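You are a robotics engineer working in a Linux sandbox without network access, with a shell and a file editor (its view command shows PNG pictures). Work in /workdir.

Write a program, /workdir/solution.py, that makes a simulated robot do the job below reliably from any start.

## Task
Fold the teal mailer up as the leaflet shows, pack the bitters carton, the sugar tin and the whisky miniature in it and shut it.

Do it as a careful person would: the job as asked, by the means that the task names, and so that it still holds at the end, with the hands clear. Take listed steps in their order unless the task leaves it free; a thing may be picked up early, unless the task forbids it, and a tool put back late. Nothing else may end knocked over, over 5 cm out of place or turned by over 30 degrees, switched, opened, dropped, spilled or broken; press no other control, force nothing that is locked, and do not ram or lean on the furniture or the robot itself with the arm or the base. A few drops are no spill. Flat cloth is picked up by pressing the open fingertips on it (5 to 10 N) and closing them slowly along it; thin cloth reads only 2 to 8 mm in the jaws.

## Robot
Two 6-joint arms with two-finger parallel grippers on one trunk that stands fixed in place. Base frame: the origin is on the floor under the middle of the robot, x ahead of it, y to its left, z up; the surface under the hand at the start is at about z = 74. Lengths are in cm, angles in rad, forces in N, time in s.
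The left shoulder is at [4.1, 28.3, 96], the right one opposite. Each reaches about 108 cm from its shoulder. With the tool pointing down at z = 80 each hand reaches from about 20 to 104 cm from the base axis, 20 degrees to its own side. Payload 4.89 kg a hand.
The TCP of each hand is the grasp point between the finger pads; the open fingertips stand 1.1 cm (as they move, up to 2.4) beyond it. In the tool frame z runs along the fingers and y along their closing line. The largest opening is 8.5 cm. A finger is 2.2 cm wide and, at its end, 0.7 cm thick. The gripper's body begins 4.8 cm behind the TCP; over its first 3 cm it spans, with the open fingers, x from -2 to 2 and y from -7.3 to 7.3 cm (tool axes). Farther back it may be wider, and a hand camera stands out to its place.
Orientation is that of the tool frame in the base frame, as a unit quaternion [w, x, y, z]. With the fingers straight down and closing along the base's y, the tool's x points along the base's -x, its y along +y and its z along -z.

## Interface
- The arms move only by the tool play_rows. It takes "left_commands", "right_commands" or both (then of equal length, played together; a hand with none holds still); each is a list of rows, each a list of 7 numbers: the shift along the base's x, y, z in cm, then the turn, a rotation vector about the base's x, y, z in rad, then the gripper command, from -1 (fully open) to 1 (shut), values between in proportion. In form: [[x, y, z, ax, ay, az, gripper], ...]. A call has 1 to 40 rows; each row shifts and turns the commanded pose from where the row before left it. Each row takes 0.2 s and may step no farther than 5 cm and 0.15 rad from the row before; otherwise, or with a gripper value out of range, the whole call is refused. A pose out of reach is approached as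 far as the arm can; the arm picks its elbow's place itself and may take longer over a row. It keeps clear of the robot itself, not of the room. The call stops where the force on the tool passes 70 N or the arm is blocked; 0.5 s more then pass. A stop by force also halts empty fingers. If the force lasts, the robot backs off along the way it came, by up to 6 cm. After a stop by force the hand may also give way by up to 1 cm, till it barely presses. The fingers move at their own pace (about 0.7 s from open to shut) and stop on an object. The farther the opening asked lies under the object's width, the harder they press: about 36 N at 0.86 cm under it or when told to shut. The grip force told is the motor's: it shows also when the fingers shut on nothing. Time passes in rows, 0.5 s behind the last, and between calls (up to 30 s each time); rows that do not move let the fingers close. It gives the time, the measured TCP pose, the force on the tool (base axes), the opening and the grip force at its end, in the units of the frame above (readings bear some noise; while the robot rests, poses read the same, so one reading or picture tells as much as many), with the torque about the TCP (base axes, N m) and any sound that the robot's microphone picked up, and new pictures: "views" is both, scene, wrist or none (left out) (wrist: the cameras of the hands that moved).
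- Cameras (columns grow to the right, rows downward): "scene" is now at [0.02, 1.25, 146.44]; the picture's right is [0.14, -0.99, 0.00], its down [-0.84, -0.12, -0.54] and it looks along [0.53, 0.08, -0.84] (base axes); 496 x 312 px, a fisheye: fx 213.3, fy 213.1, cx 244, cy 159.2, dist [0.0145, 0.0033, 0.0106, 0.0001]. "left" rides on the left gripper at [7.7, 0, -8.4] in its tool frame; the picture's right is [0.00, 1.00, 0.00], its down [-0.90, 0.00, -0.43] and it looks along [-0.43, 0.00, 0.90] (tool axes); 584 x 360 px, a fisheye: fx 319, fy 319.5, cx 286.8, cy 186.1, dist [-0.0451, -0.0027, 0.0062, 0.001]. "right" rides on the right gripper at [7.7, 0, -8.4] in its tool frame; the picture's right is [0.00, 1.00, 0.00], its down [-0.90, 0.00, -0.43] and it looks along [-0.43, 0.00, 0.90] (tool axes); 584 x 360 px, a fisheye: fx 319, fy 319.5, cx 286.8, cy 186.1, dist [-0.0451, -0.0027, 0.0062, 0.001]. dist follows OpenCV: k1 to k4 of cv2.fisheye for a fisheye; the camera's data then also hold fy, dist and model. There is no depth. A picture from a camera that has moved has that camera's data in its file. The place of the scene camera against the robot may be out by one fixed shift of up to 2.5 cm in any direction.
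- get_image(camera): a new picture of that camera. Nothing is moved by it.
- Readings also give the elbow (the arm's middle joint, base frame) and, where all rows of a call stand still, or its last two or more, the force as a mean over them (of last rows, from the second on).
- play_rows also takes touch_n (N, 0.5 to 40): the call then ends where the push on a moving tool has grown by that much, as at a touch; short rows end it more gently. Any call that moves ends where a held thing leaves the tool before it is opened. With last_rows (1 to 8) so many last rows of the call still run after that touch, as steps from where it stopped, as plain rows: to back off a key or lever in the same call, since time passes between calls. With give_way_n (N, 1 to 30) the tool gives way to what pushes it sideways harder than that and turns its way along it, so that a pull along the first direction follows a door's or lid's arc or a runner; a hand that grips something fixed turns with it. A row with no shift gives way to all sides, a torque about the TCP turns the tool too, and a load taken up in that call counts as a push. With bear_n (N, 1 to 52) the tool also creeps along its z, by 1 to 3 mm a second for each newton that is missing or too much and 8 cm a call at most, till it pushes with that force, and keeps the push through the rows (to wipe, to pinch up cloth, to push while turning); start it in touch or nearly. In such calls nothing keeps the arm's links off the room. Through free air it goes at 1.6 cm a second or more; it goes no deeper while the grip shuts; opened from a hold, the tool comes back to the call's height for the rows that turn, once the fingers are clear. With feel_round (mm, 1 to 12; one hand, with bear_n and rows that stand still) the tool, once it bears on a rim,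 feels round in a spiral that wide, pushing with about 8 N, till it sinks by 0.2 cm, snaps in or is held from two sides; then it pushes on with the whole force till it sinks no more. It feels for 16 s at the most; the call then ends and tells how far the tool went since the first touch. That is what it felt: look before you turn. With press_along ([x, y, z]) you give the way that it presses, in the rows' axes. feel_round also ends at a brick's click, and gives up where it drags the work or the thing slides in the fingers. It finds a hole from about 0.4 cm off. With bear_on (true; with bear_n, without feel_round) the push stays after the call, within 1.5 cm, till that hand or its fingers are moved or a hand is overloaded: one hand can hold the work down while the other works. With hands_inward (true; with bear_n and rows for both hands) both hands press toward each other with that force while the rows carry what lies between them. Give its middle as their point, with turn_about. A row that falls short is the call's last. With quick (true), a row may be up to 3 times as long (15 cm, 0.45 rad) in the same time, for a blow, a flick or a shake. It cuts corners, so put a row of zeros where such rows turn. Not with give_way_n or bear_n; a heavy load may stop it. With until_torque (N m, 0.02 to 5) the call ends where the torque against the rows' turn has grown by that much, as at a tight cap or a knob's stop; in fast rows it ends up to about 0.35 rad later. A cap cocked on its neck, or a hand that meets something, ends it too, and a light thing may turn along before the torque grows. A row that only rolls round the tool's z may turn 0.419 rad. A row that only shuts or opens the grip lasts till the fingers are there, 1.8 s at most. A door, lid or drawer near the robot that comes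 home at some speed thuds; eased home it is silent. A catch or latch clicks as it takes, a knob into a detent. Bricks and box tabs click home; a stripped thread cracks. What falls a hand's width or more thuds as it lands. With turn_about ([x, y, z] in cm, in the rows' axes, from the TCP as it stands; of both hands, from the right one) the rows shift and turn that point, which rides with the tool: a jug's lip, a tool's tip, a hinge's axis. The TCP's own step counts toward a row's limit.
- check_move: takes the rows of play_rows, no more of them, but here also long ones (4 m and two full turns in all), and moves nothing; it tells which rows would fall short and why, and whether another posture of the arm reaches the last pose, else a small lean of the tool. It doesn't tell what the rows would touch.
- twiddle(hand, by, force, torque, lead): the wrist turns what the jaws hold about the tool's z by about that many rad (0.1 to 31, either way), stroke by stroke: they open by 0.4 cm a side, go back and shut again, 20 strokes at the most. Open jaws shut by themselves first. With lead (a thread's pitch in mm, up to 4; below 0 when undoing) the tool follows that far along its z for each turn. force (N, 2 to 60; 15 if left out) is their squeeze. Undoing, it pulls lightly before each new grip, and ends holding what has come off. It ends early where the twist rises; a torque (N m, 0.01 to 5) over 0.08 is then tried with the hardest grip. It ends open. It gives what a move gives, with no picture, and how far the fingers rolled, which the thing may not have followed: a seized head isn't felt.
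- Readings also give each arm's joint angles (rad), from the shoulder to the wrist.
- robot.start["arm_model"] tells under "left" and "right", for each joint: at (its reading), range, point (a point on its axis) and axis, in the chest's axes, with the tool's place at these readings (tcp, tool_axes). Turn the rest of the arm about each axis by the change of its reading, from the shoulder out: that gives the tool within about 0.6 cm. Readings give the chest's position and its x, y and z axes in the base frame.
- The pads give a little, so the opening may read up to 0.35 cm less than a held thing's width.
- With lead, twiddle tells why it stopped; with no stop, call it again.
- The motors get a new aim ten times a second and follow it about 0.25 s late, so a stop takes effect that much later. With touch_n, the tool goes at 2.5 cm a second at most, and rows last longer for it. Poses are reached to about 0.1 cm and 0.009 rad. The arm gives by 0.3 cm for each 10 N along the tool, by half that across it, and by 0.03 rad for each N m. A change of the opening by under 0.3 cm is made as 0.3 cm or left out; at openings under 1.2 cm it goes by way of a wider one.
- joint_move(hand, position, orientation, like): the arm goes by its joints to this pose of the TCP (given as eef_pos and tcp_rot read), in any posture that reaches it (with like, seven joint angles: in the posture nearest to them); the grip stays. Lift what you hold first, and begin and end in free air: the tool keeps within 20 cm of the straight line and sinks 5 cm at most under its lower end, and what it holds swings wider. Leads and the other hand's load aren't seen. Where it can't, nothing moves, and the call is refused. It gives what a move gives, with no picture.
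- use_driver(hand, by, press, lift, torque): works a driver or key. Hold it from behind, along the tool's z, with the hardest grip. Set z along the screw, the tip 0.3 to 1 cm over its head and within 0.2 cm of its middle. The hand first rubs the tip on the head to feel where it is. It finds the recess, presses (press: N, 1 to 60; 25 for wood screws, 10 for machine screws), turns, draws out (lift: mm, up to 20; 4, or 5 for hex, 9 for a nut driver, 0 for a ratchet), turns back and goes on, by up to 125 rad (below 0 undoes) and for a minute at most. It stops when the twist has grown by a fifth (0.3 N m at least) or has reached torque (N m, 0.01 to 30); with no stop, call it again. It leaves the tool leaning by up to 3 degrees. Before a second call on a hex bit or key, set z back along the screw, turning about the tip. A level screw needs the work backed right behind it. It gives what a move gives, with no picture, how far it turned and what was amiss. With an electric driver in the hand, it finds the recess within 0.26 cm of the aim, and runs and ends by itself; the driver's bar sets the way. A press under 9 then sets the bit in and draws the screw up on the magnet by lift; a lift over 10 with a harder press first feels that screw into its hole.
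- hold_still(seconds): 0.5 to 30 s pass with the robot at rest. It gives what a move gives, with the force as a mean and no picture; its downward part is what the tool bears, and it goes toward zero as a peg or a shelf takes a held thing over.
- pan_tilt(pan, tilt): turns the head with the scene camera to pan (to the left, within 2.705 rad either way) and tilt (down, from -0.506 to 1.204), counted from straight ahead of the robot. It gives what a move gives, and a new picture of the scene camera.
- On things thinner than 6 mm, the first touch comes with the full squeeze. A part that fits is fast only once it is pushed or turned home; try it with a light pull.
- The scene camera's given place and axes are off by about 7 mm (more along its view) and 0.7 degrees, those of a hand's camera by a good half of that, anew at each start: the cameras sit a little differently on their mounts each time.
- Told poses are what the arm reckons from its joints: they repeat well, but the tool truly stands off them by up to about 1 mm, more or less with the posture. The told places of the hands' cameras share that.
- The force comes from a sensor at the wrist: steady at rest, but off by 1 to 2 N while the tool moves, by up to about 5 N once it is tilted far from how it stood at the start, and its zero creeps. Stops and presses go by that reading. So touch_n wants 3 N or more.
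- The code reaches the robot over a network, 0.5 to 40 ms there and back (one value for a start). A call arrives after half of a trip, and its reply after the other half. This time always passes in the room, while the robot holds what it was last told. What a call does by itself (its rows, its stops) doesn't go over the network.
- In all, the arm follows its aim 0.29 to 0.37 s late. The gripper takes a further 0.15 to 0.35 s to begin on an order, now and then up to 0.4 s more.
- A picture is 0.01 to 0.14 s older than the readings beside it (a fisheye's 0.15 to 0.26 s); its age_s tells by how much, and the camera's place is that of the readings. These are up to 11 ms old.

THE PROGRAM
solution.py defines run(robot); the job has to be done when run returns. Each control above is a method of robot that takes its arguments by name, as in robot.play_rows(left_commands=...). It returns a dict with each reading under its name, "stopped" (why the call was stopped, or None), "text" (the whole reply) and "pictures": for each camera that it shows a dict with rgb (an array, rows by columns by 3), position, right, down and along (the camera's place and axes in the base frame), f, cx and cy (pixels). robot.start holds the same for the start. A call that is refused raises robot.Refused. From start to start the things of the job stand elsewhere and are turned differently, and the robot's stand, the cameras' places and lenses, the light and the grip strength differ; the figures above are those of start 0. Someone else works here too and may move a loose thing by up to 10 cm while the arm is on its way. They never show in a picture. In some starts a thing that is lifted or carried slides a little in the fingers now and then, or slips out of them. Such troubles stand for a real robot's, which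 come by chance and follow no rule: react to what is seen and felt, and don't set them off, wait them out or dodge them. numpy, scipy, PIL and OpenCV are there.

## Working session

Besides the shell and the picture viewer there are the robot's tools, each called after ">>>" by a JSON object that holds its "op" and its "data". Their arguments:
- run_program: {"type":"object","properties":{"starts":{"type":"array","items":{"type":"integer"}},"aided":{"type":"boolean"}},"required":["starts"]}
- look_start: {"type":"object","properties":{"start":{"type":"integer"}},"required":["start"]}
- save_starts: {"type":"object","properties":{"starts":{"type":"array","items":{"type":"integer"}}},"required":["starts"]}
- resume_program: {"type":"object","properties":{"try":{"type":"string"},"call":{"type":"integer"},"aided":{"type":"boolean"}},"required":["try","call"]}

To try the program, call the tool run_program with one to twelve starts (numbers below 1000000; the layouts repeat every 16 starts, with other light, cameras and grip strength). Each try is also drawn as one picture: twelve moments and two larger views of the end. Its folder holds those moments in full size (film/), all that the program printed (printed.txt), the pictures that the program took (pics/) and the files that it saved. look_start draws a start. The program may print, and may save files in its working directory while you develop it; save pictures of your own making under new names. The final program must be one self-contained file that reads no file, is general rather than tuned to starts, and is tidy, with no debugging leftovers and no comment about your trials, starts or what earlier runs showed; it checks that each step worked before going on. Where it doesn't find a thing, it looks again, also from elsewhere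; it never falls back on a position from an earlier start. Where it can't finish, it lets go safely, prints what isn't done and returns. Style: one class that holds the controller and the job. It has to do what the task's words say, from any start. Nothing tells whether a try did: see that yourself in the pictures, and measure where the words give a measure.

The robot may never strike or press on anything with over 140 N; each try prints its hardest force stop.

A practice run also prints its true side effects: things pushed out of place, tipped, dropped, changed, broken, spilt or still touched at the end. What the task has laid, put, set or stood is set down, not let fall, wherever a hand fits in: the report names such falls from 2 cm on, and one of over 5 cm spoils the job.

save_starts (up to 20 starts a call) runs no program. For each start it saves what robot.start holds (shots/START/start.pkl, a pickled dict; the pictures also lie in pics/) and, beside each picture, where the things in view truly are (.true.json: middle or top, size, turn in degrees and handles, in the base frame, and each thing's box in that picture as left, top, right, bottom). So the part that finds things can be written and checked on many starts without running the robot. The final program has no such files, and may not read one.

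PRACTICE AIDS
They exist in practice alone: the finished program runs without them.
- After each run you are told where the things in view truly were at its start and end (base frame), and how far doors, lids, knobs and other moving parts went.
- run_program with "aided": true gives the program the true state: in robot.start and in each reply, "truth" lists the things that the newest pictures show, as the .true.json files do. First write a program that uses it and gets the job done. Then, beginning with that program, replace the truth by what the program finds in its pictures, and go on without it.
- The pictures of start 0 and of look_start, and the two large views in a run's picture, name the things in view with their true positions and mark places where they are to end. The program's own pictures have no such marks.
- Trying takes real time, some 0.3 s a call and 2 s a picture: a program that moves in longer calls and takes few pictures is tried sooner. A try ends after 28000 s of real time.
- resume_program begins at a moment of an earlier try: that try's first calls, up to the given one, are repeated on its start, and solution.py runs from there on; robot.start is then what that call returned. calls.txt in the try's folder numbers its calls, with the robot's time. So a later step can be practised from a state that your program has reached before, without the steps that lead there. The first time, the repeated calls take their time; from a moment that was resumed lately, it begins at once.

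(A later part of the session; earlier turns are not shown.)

>>> {"op": "resume_program", "data": {"try": "034_start0", "call": 177, "aided": true}}

```text
start 0: the program ran to its end; ended at 422 s after 73 calls; force stops 0; side effects: none; picture: runs/035_start0/film.png
truly, at the start (base frame, cm): teal mailer middle [60.6, 5.2, 74.1], turned -81.0 degrees; bitters carton middle [70.7, -33.0, 74.9], turned -9.0 degrees; teal mailer inside top [61.0, 5.3, 74.3], turned -81.0 degrees; sugar tin middle [56.6, -27.0, 74.9], turned -95.0 degrees; whisky miniature middle [75.1, 43.9, 75.0], turned 24.0 degrees; teal mailer left inner wall middle [57.7, 24.7, 74.1], turned to 0.0 degrees (shut 90.0, open 0.0); teal mailer left wall top middle [58.2, 21.2, 74.1], turned to 0.0 degrees (shut 90.0, open 0.0); teal mailer left front ear middle [50.2, 15.3, 74.1], turned to -0.0 degrees (shut 90.0, open 0.0); teal mailer left outer wall middle [58.8, 17.7, 74.1], turned to -0.0 degrees (shut 90.0, open 0.0); teal mailer left back ear middle [67.6, 17.9, 74.1], turned to 0.0 degrees (shut 90.0, open 0.0); teal mailer front wall middle [51.9, 3.9, 74.1], turned to 0.0 degrees (shut 90.0, open 0.0); teal mailer right inner wall middle [63.6, -14.3, 74.1], turned to 0.0 degrees (shut 90.0, open 0.0); teal mailer right front ear middle [53.7, -7.5, 74.1], turned to -0.0 degrees (shut 90.0, open 0.0); teal mailer right wall top middle [63.0, -10.8, 74.1], turned to 0.0 degrees (shut 90.0, open 0.0); teal mailer back wall middle [69.4, 6.5, 74.1], turned to -0.0 degrees (shut 90.0, open 0.0); teal mailer right outer wall middle [62.5, -7.2, 74.1], turned to -0.0 degrees (shut 90.0, open 0.0)
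truly, at the end (base frame, cm): teal mailer middle [56.5, 3.2, 74.1], turned -90.0 degrees; bitters carton middle [70.7, -33.0, 74.9], turned -9.0 degrees; teal mailer inside top [56.9, 3.2, 74.3], turned -90.0 degrees; sugar tin middle [56.6, -27.0, 74.9], turned -95.0 degrees; teal mailer lid middle [56.6, 3.2, 80.4], turned to 91.2 degrees (shut 90.0, open 0.0); teal mailer front wall middle [50.8, 3.2, 77.4], turned to 89.2 degrees (shut 90.0, open 0.0); teal mailer tuck flap middle [51.1, 3.2, 77.3], turned to 88.4 degrees (shut 90.0, open 0.0); teal mailer right wall top middle [56.6, -5.8, 80.6], turned to 91.6 degrees (shut 90.0, open 0.0); teal mailer left wall top middle [56.5, 12.3, 80.6], turned to 91.0 degrees (shut 90.0, open 0.0); teal mailer right lid wing middle [56.7, -5.0, 78.0], turned to 89.1 degrees (shut 90.0, open 0.0); teal mailer left lid wing middle [56.6, 11.5, 78.0], turned to 89.1 degrees (shut 90.0, open 0.0); teal mailer right front ear middle [53.4, -5.8, 77.3], turned to 89.5 degrees (shut 90.0, open 0.0); teal mailer left front ear middle [53.3, 12.2, 77.3], turned to 89.5 degrees (shut 90.0, open 0.0); teal mailer right inner wall middle [56.6, -5.4, 77.4], turned to 87.7 degrees (shut 90.0, open 0.0); teal mailer left inner wall middle [56.5, 11.9, 77.4], turned to 88.3 degrees (shut 90.0, open 0.0); teal mailer right outer wall middle [56.6, -6.1, 77.4], turned to 89.6 degrees (shut 90.0, open 0.0)
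truly, parts that move: teal mailer left inner wall turns from 90 (shut) to 0 (open) degrees: 0 at the start, 0 to 88.3 on the way, 88.3 at the end; teal mailer left wall top turns from 90 (shut) to 0 (open) degrees: 0 at the start, 0 to 91.4 on the way, 91 at the end; teal mailer left front ear turns from 90 (shut) to 0 (open) degrees: -0 at the start, -0 to 89.8 on the way, 89.5 at the end; teal mailer left outer wall turns from 90 (shut) to 0 (open) degrees: -0 at the start, -0 to 90.2 on the way, 90.1 at the end; teal mailer left back ear turns from 90 (shut) to 0 (open) degrees: 0 at the start, 0 to 89.5 on the way, 89.5 at the end; teal mailer front wall turns from 90 (shut) to 0 (open) degrees: 0 at the start, 0 to 90.1 on the way, 89.2 at the end; teal mailer right inner wall turns from 90 (shut) to 0 (open) degrees: 0 at the start, 0 to 111 on the way, 87.7 at the end; teal mailer right front ear turns from 90 (shut) to 0 (open) degrees: -0 at the start, -0 to 90 on the way, 89.5 at the end
=90 LW=150
[11] wing: l[-23.97 -5.96 18.04]F[-0. -0.4 -0.2]w0.0 F=90 B=89 LO=90 LT=91 LI=88 RO=90 RT=92 RI=88 LFe=90 RFe=90
[17] pinched: r[24.02 -5.98 18.04]F[0.7 1.1 1.4]w0.0 F=90 B=89 LO=90 LT=91 LI=88 RT=92 RI=88 LFe=90 RFe=90 LBe=90 LW=87
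[21] wing over: r[ 5.2 3.15 11.37]F[ 3.7 -0.1 1. ]w0.0 box[ 56.5 3.4 -89. ] t0 F=90 Lid=-2 LO=90 LT=91 LI=88 RO=90 RT=92 RI=88 LFe=90 LBe=90 RW=148
[25] wing: r[24.04 -6.03 18.02]F[0.8 1.5 1.4]w0.0 box[ 56.5 3.3 -90. ] t0 F=90 B=90 LO=90 LT=91 LI=88 RT=92 RI=88 LFe=90 RFe=90 LBe=90 LW=87
[35] flap pinched: l[-9.82 0.07 6.41]F[-0.4 -3.6 24.3]w8.6 r[ 0.05 5.96 18.93]F[0. 0.4 1.2]w0.3 F=90 B=90 LO=90 LT=91 LI=88 RT=92 LFe=90 LBe=90 LW=87 RW=87
[37] flap over: l[-9.84 0.08 6.39]F[-0.9 -3.1 23.6]w8.6 r[ 0.06 5.51 18.1 ]F[ 4.7 -2.7 3.6]w0.3 box[ 56.5 3.3 -90. ] t0 F=90 B=88 T=73 LO=90 LT=91 LI=88 RT=92 LFe=90 LBe=90 LW=87 RW=87
[41] flap free: l[-9.79 0.11 6.4 ]F[-1.1 -3. 23.7]w8.6 r[ 0.11 1.59 23.73]F[ 2.1 -0. 0.8]w3.0 box[ 56.5 3.3 -90. ] t0 F=90 B=89 T=38 LO=90 LT=91 LI=88 RT=92 LFe=90 LBe=90 LW=87 RW=87
[45] flap 89: r[ 0.02 4.36 18.19]F[ 0.8 -0. 6.1]w6.0 box[ 56.5 3.3 -90. ] t0 F=90 B=91 Lid=8 T=71 LO=90 LT=91 LI=88 RT=92 LFe=90 LBe=90 LW=87 RW=87
[48] flap 125: r[-0.01 4.08 15.44]F[ 0. -0.5 6.4]w4.2 box[ 56.5 3.3 -90. ] t0 F=90 B=91 Lid=7 T=125 LO=90 LT=91 LI=88 RT=92 LFe=90 LW=87 RW=87
[51] lid 30: r[ 0.03 0.06 13.55]F[-0.9 1.2 5.5]w3.7 box[ 56.5 3.3 -90. ] t0 F=90 B=91 Lid=27 T=118 LO=90 LT=91 LI=88 RT=92 RI=88 LFe=90 LW=87 RW=87
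[54] lid 50: r[ 0.04 -1.95 11.41]F[ 1.2 -0.6 5.1]w3.7 box[ 56.5 3.3 -90. ] t0 F=90 B=91 Lid=47 T=113 LO=90 LT=91 LI=88 RT=92 RI=88 LFe=90 LW=88 RW=88
[58] lid 62: r[ 0.04 -2.63 9.71]F[ 2.7 -3.5 5.1]w3.6 box[ 56.5 3.3 -90. ] t0 F=90 B=91 Lid=60 T=112 LO=90 LT=91 LI=88 RT=92 RI=88 LFe=90 RFe=90 LW=88 RW=88
[61] lid 70: r[ 0.05 -3. 8.58]F[ 2.4 -2.3 4.7]w3.6 box[ 56.5 3.3 -90. ] t0 F=90 B=91 Lid=68 T=110 LO=90 LT=91 LI=88 RT=92 RI=88 LFe=90 RFe=90 LW=89 RW=89
[64] let go: r[ 0.01 -4.88 9.19]F[0.1 1.4 1.5]w7.0 box[ 56.5 3.3 -90. ] t0 F=89 B=91 Lid=70 T=104 LO=90 LT=91 LI=88 RT=92 LFe=90 RFe=90 LW=89 RW=89
[67] shut: r[ 0.01 -5.37 6.5 ]F[0.2 1.2 4.3]w7.0 box[ 56.5 3.3 -90. ] t0 F=89 Lid=91 T=88 LO=90 LT=91 LI=88 RT=92 RI=88 LFe=90 RFe=90 LW=89 RW=89
[71] free: r[ 0.05 -5.36 14.39]F[-0.5 0.2 0.8]w7.0 box[ 56.5 3.2 -90. ] t0 F=89 B=91 Lid=91 T=88 LO=90 LT=91 LI=88 RT=92 LFe=90 RFe=90 LW=89 RW=89
[73] sync [ 56.5   3.2 -90. ] F=89 Lid=91 T=88 LT=91 LI=88 RO=90 RT=92 RI=88 LFe=90 RFe=90 LW=89 RW=89
```

```bash
cd /workdir; ls; wc -l dev/*.py; cat solution.py
```

```text
dev
pics
runs
shots
solution.py
start0
tmp
   44 dev/aid.py
   35 dev/arm.py
   26 dev/cam.py
  445 dev/job.py
  300 dev/job_fork.py
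  104 dev/lib.py
   13 dev/steps.py
  967 total
import sys; sys.path.insert(0,'/workdir/dev')
from aid import *
def run(robot):
    j=Aid(robot); j.box=np.array([56.3,3.2,-90])
    for side in (LEFT,RIGHT):
        j.show=(side,)
        j.take_front_wall(-side); j.move({-side:[j.pinch(-side,2.9)]})
        j.fold_wing(side)
        j.leave_front_wall(-side)
    j.hold_wall(LEFT)
    j.show=(LEFT,RIGHT)
    j.crease_tuck_flap()
    j.show=(RIGHT,); j.cams=('scene','right')
    j.shut_lid()
    j.move({LEFT:[j.shifted(LEFT,[-3,0,6]),j.standby(LEFT)]})
    j.sync()
```

```bash
cd /workdir; cat dev/job.py; cat dev/aid.py; cat dev/cam.py
```

```text
"""Fold a roll-end mailer, pack three things in it and shut it."""
import re

import cv2
import numpy as np
from scipy.spatial.transform import Rotation as Rot

LEFT, RIGHT = -1, 1
HAND = {LEFT: "left", RIGHT: "right"}
OPEN = 8.5
CARD = 0.28
DOWN = Rot.from_matrix(np.diag([-1.0, 1.0, -1.0]))


def spin(degrees):
    return Rot.from_euler("z", degrees, degrees=True)


def tip_reach(opening):
    """How far the fingertips stand beyond the TCP."""
    return np.sqrt(5.75 ** 2 - (opening / 2 - 0.57) ** 2) - 3.32


def attitude(pose):
    """A pose is [fingertip x, y, z, lean x, lean y, roll, opening]; the lean is that of the tool's body."""
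    return Rot.from_rotvec([-pose[4], pose[3], 0], degrees=True) * spin(pose[5]) * DOWN


def tcp_of(pose):
    return pose[:3] - attitude(pose).apply([0, 0, tip_reach(pose[6])])


class Job:
    def __init__(self, robot):
        self.robot = robot
        self.state = robot.start
        self.aim = {side: self.measured(side) for side in HAND}
        self.clicks = 0
        self.table = 74.0
        self.edge = 48.0
        self.box = np.array([60.0, 0.0, -90.0])

    # ------------------------------------------------------------------ arms
    def measured(self, side):
        name = HAND[side]
        w, x, y, z = self.state[name + "_tcp_rot"]
        turn = Rot.from_quat([x, y, z, w])
        back = -turn.apply([0, 0, 1])
        flat = np.hypot(back[0], back[1]) + 1e-9
        lean = back[:2] / flat * np.degrees(np.arctan2(flat, back[2]))
        rest = Rot.from_rotvec([lean[1], -lean[0], 0], degrees=True) * turn * DOWN.inv()
        opening = float(np.clip(self.state[name + "_grip_width"], 0, OPEN))
        tip = np.array(self.state[name + "_eef_pos"]) - back * tip_reach(opening)
        return np.array([*tip, *lean, rest.as_rotvec(degrees=True)[2], opening])

    def resync(self, side):
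        """Take the measured pose for the commanded one; the opening asked stays."""
        pose = self.measured(side)
        opening = self.aim[side][6]
        pose[:3] += attitude(pose).apply([0, 0, tip_reach(opening) - tip_reach(pose[6])])
        pose[6] = opening
        self.aim[side] = pose

    def force(self, side):
        name = HAND[side]
        return np.array(self.state.get(name + "_mean force", self.state[name + "_contact_force"]))

    def play(self, paths, step=4.0, turn=8.0, wait=0, **options):
        """Lead the hands through their poses together; tells why it stopped, if it did."""
        tracks = {side: [] for side in paths}
        last = {side: self.aim[side] for side in paths}
        for k in range(max(map(len, paths.values()))):
            goal = {side: np.array(path[min(k, len(path) - 1)], float) for side, path in paths.items()}
            count = 1
            for side in paths:
                change = goal[side] - last[side]
                angle = np.linalg.norm(change[3:5]) + abs(change[5])
                count = max(count, np.linalg.norm(change[:3]) / step, angle / turn)
            for side in paths:
                tracks[side] += list(np.linspace(last[side], goal[side], int(np.ceil(count - 1e-6)) + 1)[1:])
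            last = goal
        for side in paths:
            tracks[side] += [last[side]] * wait
        done, total = 0, len(next(iter(tracks.values())))
        while done < total:
            part = {side: [self.aim[side]] + track[done:done + 40] for side, track in tracks.items()}
            rows = {HAND[side] + "_commands": self.rows(poses) for side, poses in part.items()}
            self.state = self.robot.play_rows(**rows, **options)
            stopped = self.state["stopped"]
            self.clicks += sum(line.count("click") for line in self.state["text"].splitlines() if line.startswith("heard"))
            for side, poses in part.items():
                self.aim[side] = poses[-1]
                error = self.measured(side) - poses[-1]
                give = np.linalg.norm(self.force(side)) / 18
                astray = np.linalg.norm(error[:3]) > 0.15 + give or np.abs(error[3:6]).max() > 0.6 + 6 * give
                if stopped or astray or "bear_n" in options:
                    self.resync(side)
            if stopped:
                return stopped
            done += 40
        return None

    @staticmethod
    def rows(poses):
        rows = []
        for a, b in zip(poses, poses[1:]):
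            turn = (attitude(b) * attitude(a).inv()).as_rotvec()
            rows.append([float(v) for v in (*(tcp_of(b) - tcp_of(a)), *turn, np.clip(1 - 2 * b[6] / OPEN, -1, 1))])
        return rows

    def move(self, paths, **options):
        """Like play, but goes on to the end where an empty hand is told to have lost a thing."""
        stopped = self.play(paths, **options)
        for _ in range(3):
            if not stopped or "left the tool" not in stopped:
                break
            side = next(iter(paths))
            nearest = np.argmin([np.linalg.norm((p - self.aim[side])[:3]) for p in paths[side]])
            paths = {side: path[min(nearest, len(path) - 1):] for side, path in paths.items()}
            stopped = self.play(paths, **options)
        return stopped

    def shifted(self, side, shift, opening=None):
        """The hand's pose, shifted along the mailer's axes."""
        pose = self.aim[side].copy()
        pose[:3] += self.along(shift)
        if opening is not None:
            pose[:3] += attitude(pose).apply([0, 0, tip_reach(opening) - tip_reach(pose[6])])
            pose[6] = opening
        return pose

    def along(self, vector):
        return spin(self.box[2]).apply(vector)

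    def local(self, point):
        return spin(-self.box[2]).apply(point[:3] - np.array([*self.box[:2], self.table]))

    def at(self, point, lean=(0, 0), roll=0, opening=0, corner=(0, 0)):
        """A pose given in the mailer's frame, of the fingertip or of a corner of it."""
        place = self.along(point) + [*self.box[:2], self.table]
        pose = np.array([*place, *self.along([*lean, 0])[:2], roll + (self.box[2] + 270) % 360 - 180, opening])
        pose[:3] -= attitude(pose).apply([*corner, 0])
        return pose

    def corner(self, side, corner=(0, 0)):
        """Where a corner of the fingertip is in the mailer's frame."""
        pose = self.measured(side)
        return self.local(pose[:3] + attitude(pose).apply([*corner, 0]))

    def touch(self, side, shift, force=3.5, step=0.3):
        return self.play({side: [self.shifted(side, shift)]}, step=step, touch_n=force) is not None

    def grip(self, side, opening):
        """Move the fingers alone and wait till they are there."""
        self.state = self.robot.play_rows(**{HAND[side] + "_commands": [[0, 0, 0, 0, 0, 0, 1 - 2 * opening / OPEN]]})
        self.aim[side] = self.shifted(side, [0, 0, 0], opening)
        return self.state[HAND[side] + "_grip_width"]

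    def hold_down(self, side, force):
        self.play({side: [self.shifted(side, [0, 0, -1.0])]}, step=0.4, touch_n=4)
        self.play({side: [self.aim[side]]}, wait=3, bear_n=force, bear_on=True, press_along=[0, 0, -1])

    def note(self, text):
        pass

    # --------------------------------------------------------------- folding
    def brink(self):
        """The mailer's Y at which the table ends."""
        return self.local(np.array([self.edge, self.box[1], self.table]))[1]

    def raise_back_wall(self):
        """Tip the blank over the table's edge to get a finger under the lid, then swing the lid over."""
        def presser(y, z, lean):
            return self.at([2.5, y, z], (0, -lean), 0, OPEN, (1.1, 0))

        def fork(point, angle=0):
            opening = np.interp(angle, [20, 80], [OPEN, 3])
            bearing = np.interp(angle, [20, 70], [20, 0])
            lean = -62 * np.array([np.cos(np.radians(bearing)), np.sin(np.radians(bearing))])
            return self.at(point, lean, bearing - 0.85 * angle, opening, (0, opening / 2))

        def behind(angle):
            a = np.radians(angle)
            gap = 0.3 + 0.9 * max(0, np.cos(a))
            return fork([-5.6, 5.66 + 20 * np.cos(a) + gap * np.sin(a), 20 * np.sin(a) - gap * np.cos(a)], angle)

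        dip = (11 + self.brink()) * np.tan(np.radians(16))
        self.move({RIGHT: [presser(-11, 8, 30), presser(-11, 1, 30)], LEFT: [fork([-14, 25.5, 10]), fork([-14, 25.5, 2.2])]})
        self.move({RIGHT: [presser(-11, CARD - dip, 30)]}, step=0.3, wait=2)
        self.note("tipped")
        self.move({LEFT: [fork([-5.6, 25.5, 2.2])]}, step=2)
        self.note("under")
        self.move({RIGHT: [presser(-11, 0.8, 30), presser(-9, 2.5, 35), presser(-4, 2.5, 45), presser(-4, 1.2, 45)]}, step=1)
        self.note("resting")
        self.hold_down(RIGHT, 25)
        self.note("held")
        path = [behind(angle) for angle in np.linspace(12, 129, 14)]
        self.move({LEFT: path}, step=3, wait=15)
        self.note("over")
        self.move({LEFT: path[:5:-1]}, step=4)
        self.move({LEFT: [self.shifted(LEFT, [-13, 0, 0])]})
        self.note("back")

    def behind_back_wall(self, side, angle, radius, x=7.0):
        """The pose in which a fingertip, reaching in from one side, backs the back wall at this angle."""
        cos, sin = np.cos(np.radians(angle)), np.sin(np.radians(angle))
        gap = 0.14 + 1.3 * sin + max(2.2 * cos, -0.8 * cos)
        bearing = np.radians(np.interp(angle, [90, 140], [17, 0]))
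        lean = np.interp(angle, [130, 160], [60, 48]) * np.array([side * np.cos(bearing), np.sin(bearing)])
        point = [side * x, 5.66 + radius * cos + gap * sin, radius * sin - gap * cos]
        return self.at(point, lean, side * np.degrees(bearing))

    def crease_back_wall(self):
        """Press the back wall down so far that it springs back upright."""
        def weight(z):
            return self.at([18, 0, z], (20, 0), 90, OPEN)

        self.move({RIGHT: [self.shifted(RIGHT, [0, -1, 3]), self.at([12, -6, 8], (15, -25), 30, OPEN), weight(6), weight(1.3)],
                   LEFT: [self.behind_back_wall(LEFT, 58, 5.5, x) for x in (20, 18, 7)]})
        self.hold_down(RIGHT, 30)
        path = [self.behind_back_wall(LEFT, angle, np.interp(angle, [100, 140], [5.5, 4.6])) for angle in np.linspace(63, 173, 12)]
        self.move({LEFT: path[:9]}, step=1.2)
        self.note("143")
        self.move({LEFT: path[9:]}, step=0.4, wait=2)
        self.note("over")
        self.robot.hold_still(seconds=8)
        self.note("crept")
        self.move({LEFT: path[:1:-1]}, step=1.2)
        self.move({LEFT: [self.behind_back_wall(LEFT, 75, 6, 20)], RIGHT: [self.shifted(RIGHT, [2, 0, 8])]})
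        self.note("back")

    def raise_front_wall(self):
        """Catch the overhanging front wall from below and fold it well past upright."""
        lean = 28

        def pusher(angle, off=0.0):
            a, t = np.radians([angle, lean])
            out = np.array([0, -np.cos(a), np.sin(a)])
            inward = np.array([0, np.sin(t), -np.cos(t)]) if angle < 90 - lean else -out
            point = np.array([-5, -5.66 - off, 0]) + 6.42 * out + 1.5 * inward
            return self.at(point, (0, -lean), 0, 0, (-1.1, 0))

        def presser(z):
            return self.at([3.5, 2.0, z], (0, -8), 0, OPEN)

        self.move({RIGHT: [self.at([13, -1, 10], (0, -8), 0, OPEN), presser(5), presser(1.2)],
                   LEFT: [self.at([-16, -12, 12], (-10, -10)), self.at([-8, -15, 6], (0, -lean)), pusher(-3, 2)]})
        self.hold_down(RIGHT, 25)
        path = [pusher(angle) for angle in np.linspace(-3, 147, 20)]
        self.move({LEFT: path}, step=0.7, wait=2)
        self.note("over")
        self.robot.hold_still(seconds=8)
        self.move({LEFT: path[:7:-1]}, step=2)
        self.move({LEFT: [self.shifted(LEFT, [-3, -2, 6]), self.standby(LEFT)], RIGHT: [presser(10)]})
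        self.note("back")

    def standby(self, side):
        return self.at([side * 24, -6, 18], (side * 15, 0))

    def pinch(self, side, z=3.2, opening=0.0, tilt=0.0):
        """The pose in which a hand holds the front wall, with the mailer rocked up on that hand's edge."""
        x, z = Rot.from_euler("y", tilt, degrees=True).apply([3 - 9.33, 0, z])[[0, 2]]
        return self.at([side * (9.33 + x), -5.66, z], (side * (12 + tilt), 0), 90 * side, opening)

    def take_front_wall(self, side):
        self.move({side: [self.pinch(side, 12, 4.5), self.pinch(side, 8, 4.5)]})
        self.move({side: [self.pinch(side, opening=opening) for opening in (4.5, 3.5, 2.5, 1.7, 1.2, 0)]}, step=2, wait=5)
        self.note("pinched")

    def leave_front_wall(self, side):
        self.move({side: [self.pinch(side)]})
        self.grip(side, 3)
        self.move({side: [self.pinch(side, 14, 3), self.standby(side)]})

    def swing_in(self, side, hinge, facing, leans, radius, start, peak):
        """Poses that lead a fingertip round an upright hinge, so that it folds the flap on it far inward."""
        path = []
        for angle in np.linspace(start, peak, 14):
            a = np.radians(angle)
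            out = np.array([side * np.cos(a), facing * np.sin(a), 0])
            behind = np.array([side * np.sin(a), -facing * np.cos(a), 0])
            gap = 0.14 + 0.9 * abs(behind[0]) + 1.1 * abs(behind[1])
            lean = [np.interp(angle, [0, 45, 95, 150], leans[axis]) for axis in (0, 1)]
            path.append(self.at(hinge + radius * out + gap * behind, (side * lean[0], lean[1])))
        return path

    def fold_ears(self, side):
        """Fold both ears of one side so far in that they spring back square."""
        for facing, y, forward in ((-1, 6.2, [0, -15, -15, -15]), (1, -5.66, [-5, -5, 0, 0])):
            hinge = np.array([side * 8.98, y, 3.0])
            path = self.swing_in(side, hinge, facing, ([52, 48, 30, 20], forward), 4.1, -24, 152)
            start = path[0].copy()
            start[:3] += self.along([side * 5, 0, 2])
            self.move({side: [self.at([side * 20, 0, 7], (side * 45, 0)), start, path[0]]})
            self.move({side: path}, step=1.2)
            self.note("ear over")
            self.robot.hold_still(seconds=6)
            self.move({side: path[:5:-1]}, step=2)
        self.move({side: [self.shifted(side, [side * 7, 0, 3])]})
        self.note("ears")

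    def seat_back_wall(self, side):
        """Push the back wall upright from behind: its ears must lie low for the side wall to go over them."""
        path = [self.behind_back_wall(side, angle, 6.5, x) for angle, x in ((65, 20), (65, 7), (80, 7), (97, 7))]
        self.move({side: path[:2]})
        self.move({side: path[2:]}, step=0.8, wait=3)
        self.note("seat")
        self.move({side: path[1::-1]})
        self.note("seated")

    def under_side_flap(self, side, angle, opening=0.0):
        """The pose in which the back of a finger bears the side flap's end at this angle."""
        a = np.radians(angle)
        lean = np.clip(80 - angle, 0, 55)
        end = np.array([9.33 + 13.3 * np.cos(a) + 0.14 * np.sin(a), 0.14 + 13.3 * np.sin(a) - 0.14 * np.cos(a)])
        x, z = end + spin(-lean).apply([1.4, -2.0, 0])[:2]
        return self.at([side * x, 0, z], (side * lean, 0), 0, opening, (0, side * opening / 2))

    def raise_side_flap(self, side):
        """Rock the mailer with the holding hand to get a finger under the side flap, then lift that upright."""
        under = self.under_side_flap(side, 22)
        outside = under.copy()
        outside[:3] += self.along([side * 6, 0, 1])
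        self.move({side: [self.at([side * 28, 0, 12], (side * 45, 0)), outside], -side: [self.pinch(-side, tilt=tilt) for tilt in (6, 13)]})
        self.note("rocked")
        self.move({side: [under]}, step=2)
        self.move({-side: [self.pinch(-side, tilt=6), self.pinch(-side), self.pinch(-side, 2.5)]}, step=0.5, turn=3)
        self.note("borne")
        self.move({side: [self.under_side_flap(side, angle) for angle in np.linspace(30, 88, 7)]}, step=2)
        self.note("raised")

    def roll_side_wall(self, side):
        """Roll the side flap over the ears and squeeze its tabs home."""
        def over(angle):
            a = np.radians(angle)
            hinge = np.array([9.33 - 0.67 * np.sin(a / 2), 6.64 + 0.67 * np.cos(a / 2)])
            radius, lead = (5.3, np.interp(angle, [0, 35], [1.35, 0.8])) if angle < 90 else (4.5, 0)
            x, z = hinge + spin(angle).apply([0.14, radius, 0])[:2] + [lead, 0]
            opening = max(np.interp(angle, [95, 115], [6, 0]), 9.55 - x)
            return self.at([side * x, 0, z], (0, 0), 0, opening, (0, side * opening / 2))

        self.move({side: [self.under_side_flap(side, 88, opening) for opening in (1.5, 3, 4.5, 6)]}, wait=2)
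        self.move({side: [over(angle) for angle in (*range(10, 90, 10), 89)]}, step=0.7)
        self.move({side: [over(angle) for angle in range(100, 160, 10)]}, step=0.4, wait=2, touch_n=15)
        self.note("over")
        self.move({side: [self.at([side * x, 0, 2.9], opening=opening) for x, opening in ((8.3, 2.5), (8.7, 1.7), (9.0, 1.3))]}, step=0.15)
        self.grip(side, 0)
        self.note("squeezed")
        self.grip(side, 3)

    def lock_side_wall(self, side):
        """Push the inner wall's foot over its slots and press the tabs in; tells whether they clicked."""
        def straddle(x, z):
            return self.at([side * x, -0.5, z], (-side * 6, 0), 0, 3, (0, side * 1.5))

        def top(z):
            return self.at([side * 9, 0, z])

        self.clicks = 0
        self.move({side: [straddle(7.7, 3), straddle(7.7, 1.7)]}, step=1)
        self.move({side: [straddle(9.25, 1.7), straddle(9.25, 0.6)]}, step=0.2, wait=4)
        self.note("foot")
        self.move({side: [straddle(7.7, 0.9), straddle(7.7, 8.5), top(8.5)]}, step=2)
        self.grip(side, 0)
        self.note("up")
        self.move({side: [top(7.1), top(6.7), top(6.3), top(5.9), top(5.5)]}, step=1, wait=4)
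        self.note("pressed")
        self.move({side: [top(10)]})
        return self.clicks > 0

    # ---------------------------------------------------------------- the lid
    def fold_wing(self, side):
        path = self.swing_in(side, np.array([side * 8.2, 5.9, 11.3]), -1, ([52, 48, 30, 20], [0, -15, -20, -25]), 3.8, -16, 160)
        start = path[0].copy()
        start[:3] += self.along([side * 6, 0, 1])
        self.move({side: [self.at([side * 22, 2, 15], (side * 45, 0)), start, path[0]]})
        self.move({side: path}, step=1.2)
        self.note("wing over")
        self.robot.hold_still(seconds=6)
        self.move({side: path[:5:-1]}, step=2)
        self.move({side: [self.shifted(side, [side * 7, -2, 3]), self.standby(side)]})
        self.note("wing")

    def hold_wall(self, side):
        def presser(z):
            return self.at([side * 9.75, 0, z], (side * 25, 0), 90 * side, OPEN)

        self.move({side: [presser(14), presser(7.5)]})
        self.hold_down(side, 25)

    def crease_tuck_flap(self):
        def pinch(angle, opening, depth=1.3):
            a = np.radians(angle)
            hinge = np.interp(angle, [0, 30], [6.0, 6.8])
            return self.at([0, hinge - depth * np.sin(a), 17.55 + depth * np.cos(a)], (0, -angle), 90, opening)

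        self.move({RIGHT: [self.at([12, 0, 28], (0, 0), 45, 5), pinch(0, 5, 9), pinch(0, 5)]})
        self.move({RIGHT: [pinch(0, 3), pinch(0, 1.5)]}, step=0.1)
        self.grip(RIGHT, 0)
        self.note("flap pinched")
        self.move({RIGHT: [pinch(angle, 0) for angle in range(10, 80, 10)]}, turn=5, wait=10)
        self.note("flap over")
        self.move({RIGHT: [pinch(angle, 0) for angle in (55, 40)]})
        self.grip(RIGHT, 3)
        self.move({RIGHT: [pinch(40, 3, 8)]})
        self.note("flap free")

    def shut_lid(self):
        """Take lid and tuck flap between the fingertips, swing them down, and let the flap go inside the front wall."""
        def on_lid(lid, along, out=0.14):
            return np.array([5.8, 6.61]) + spin(lid).apply([out, along, 0])[:2]

        def on_flap(lid, flap, along):
            return on_lid(lid, 10.97, 0) + spin(lid + flap).apply([0.14, along, 0])[:2]

        def over(flap):
            along, lead = (5.3, 0.8) if flap < 90 else (4.5, 0)
            y, z = on_flap(-1, flap, along) + [lead, 0]
            opening = max(np.interp(flap, [95, 115], [6, 0]), 6.25 - y)
            return self.at([0, y, z], (0, 0), 90, opening, (0, opening / 2))

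        def swing(lid):
            flap, along, lean = (np.interp(lid, [0, 70], ends) for ends in ([125, 116], [4.5, 2.8], [0, 32]))
            front = on_flap(lid, flap, along)
            opening = (on_lid(lid, 0) - front) @ spin(lid).apply([1, 0, 0])[:2] / np.cos(np.radians(lid - lean))
            return self.at([0, *front], (0, -lean), 90, opening, (0, opening / 2))

        def press(lid, opening):
            return self.at([0, *on_lid(lid, 7.7)], (0, 0), 90, opening, (0, -opening / 2))

        self.move({RIGHT: [self.at([0, 3, 27], (0, -10), 90, 6), self.at([0, 7.5, 25], (0, 0), 90, 6), over(25)]})
        self.move({RIGHT: [over(flap) for flap in (35, 45, 55, 65, 75, 82, 89)]}, step=0.7)
        self.note("flap 89")
        self.move({RIGHT: [over(flap) for flap in (100, 110, 118, 125)]}, step=0.4, wait=3)
        self.note("flap 125")
        for angles in ((10, 20, 30), (40, 50), (56, 62), (66, 70)):
            self.move({RIGHT: [swing(lid) for lid in angles]}, step=0.7, wait=2)
            self.note(f"lid {angles[-1]}")
        self.move({RIGHT: [press(71, opening) for opening in (4, 5, 6, 7)]}, turn=5, wait=2)
        self.note("let go")
        self.move({RIGHT: [press(lid, 7) for lid in (78, 85, 92)]}, step=0.3, wait=2)
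        self.note("shut")
        self.robot.hold_still(seconds=8)
        self.move({RIGHT: [self.shifted(RIGHT, [0, 0, 8])]}, step=1)
        self.note("free")
import sys, numpy as np
from job import *
np.set_printoptions(precision=2,suppress=True,linewidth=200)
SH={'front wall':'F','back wall':'B','lid':'Lid','tuck flap':'T','left outer wall':'LO','left wall top':'LT','left inner wall':'LI','right outer wall':'RO','right wall top':'RT','right inner wall':'RI','left front ear':'LFe','right front ear':'RFe','left back ear':'LBe','right back ear':'RBe','left lid wing':'LW','right lid wing':'RW'}
class Counter:
    def __init__(s,r): s.r=r;s.n=0;s.start=r.start;s.Refused=r.Refused
    def __getattr__(s,k):
        f=getattr(s.r,k)
        def g(**kw):
            s.n+=1;out=f(**kw)
            extra=[l for l in out.get('text','').split('\n') if any(w in l for w in('sound','heard','click','short','blocked','reach','passed','near')) and k!='check_move']
            if extra: print('   !',s.n,' | '.join(extra)[:200])
            return out
        return g
class Aid(Job):
    cams=('scene',);show=(LEFT,RIGHT)
    def __init__(s,robot):
        super().__init__(Counter(robot));s.T={};s.last={};s.read(robot.start,True)
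    def read(s,st,frame=False):
        T={t['name']:t for t in st.get('truth') or []};s.T.update(T);out=''
        if 'teal mailer' in T:
            m=T['teal mailer'];b=np.array([*m['centre'][:2],m['yaw']])
            if frame: s.box=b
            elif np.abs(b-s.box).max()>.15 or m['tilt']: out+=f"box{b} t{m['tilt']} "
        return out+' '.join(f"{v}={T['teal mailer '+k]['now']:.0f}" for k,v in SH.items() if 'teal mailer '+k in T and abs(T['teal mailer '+k]['now'])>1.5)
    def sync(s,cam='scene'):
        t=s.read(s.robot.get_image(camera=cam),True);print(f'[{s.robot.n}] sync',s.box,t)
    def note(s,text):
        t=s.read({'truth':[x for c in s.cams for x in s.robot.get_image(camera=c).get('truth') or []]})
        h=' '.join(f"{HAND[k][0]}{s.corner(k)}F{spin(-s.box[2]).apply(s.force(k)).round(1)}w{s.state[HAND[k]+'_grip_width']:.1f}" for k in s.show)
        print(f'[{s.robot.n}] {text}: {h} {t}'.replace('  ',' ').replace('  ',' '))
    def drag2(s,goal,n=20,px=13):
        b0=s.box.copy();P=lambda k,z:s.at([k*px,0,z],(0,0),0,OPEN)
        s.move({k:[P(k,5),P(k,.7)] for k in HAND})
        s.play({k:[s.shifted(k,[0,0,-.5])] for k in HAND},step=.3,wait=4,bear_n=n,press_along=[0,0,-1])
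        z={k:s.corner(k)[2] for k in HAND};Q={LEFT:[],RIGHT:[]}
        for t in np.linspace(0,1.16,5)[1:]:
            s.box=b0+t*(np.array(goal)-b0)
            for k in HAND:Q[k].append(P(k,z[k]))
        s.play(Q,step=2,bear_n=n,press_along=[0,0,-1])
        s.move({k:[s.shifted(k,[0,0,8])] for k in HAND})
    def check(s,paths,n=12):
        rows={HAND[k]+'_commands':s.rows([s.aim[k]]+[q for a,b in zip([s.aim[k]]+P,P) for q in np.linspace(a,b,n+1)[1:]]) for k,P in paths.items()}
        return s.robot.check_move(**rows)
import json, numpy as np, cv2
def load(path):
    c=json.load(open(path.replace('.png','.json')))
    c={k:(np.array(v) if isinstance(v,list) else v) for k,v in c.items()}
    c['rgb']=cv2.imread(path)[:,:,::-1].copy()
    return c
def project(c,P):
    d=np.asarray(P,float)-c['position']
    x,y,z=d@c['right'],d@c['down'],d@c['along']
    r=np.hypot(x,y)+1e-12; t=np.arctan2(r,z); k=c['dist']; t2=t*t
    td=t*(1+t2*(k[0]+t2*(k[1]+t2*(k[2]+t2*k[3]))))
    return np.stack([c['cx']+c['f']*td*x/r,c['cy']+c['fy']*td*y/r],-1)
def rays(c,uv):
    uv=np.asarray(uv,float)
    x=(uv[...,0]-c['cx'])/c['f'];y=(uv[...,1]-c['cy'])/c['fy']
    td=np.hypot(x,y)+1e-12;t=td.copy();k=c['dist']
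    for _ in range(8):
        t2=t*t;t=td/(1+t2*(k[0]+t2*(k[1]+t2*(k[2]+t2*k[3]))))
    s=np.sin(t)/td
    return (x*s)[...,None]*c['right']+(y*s)[...,None]*c['down']+np.cos(t)[...,None]*c['along']
def ortho(c,origin,yaw,x0,x1,y0,y1,res,z):
    xs=np.arange(x0,x1,res);ys=np.arange(y1,y0,-res)
    X,Y=np.meshgrid(xs,ys);cs,sn=np.cos(yaw),np.sin(yaw)
    P=np.stack([origin[0]+cs*X-sn*Y,origin[1]+sn*X+cs*Y,np.full_like(X,z)],-1)
    uv=project(c,P).astype(np.float32)
    return cv2.remap(c['rgb'],uv[...,0],uv[...,1],cv2.INTER_CUBIC)
```

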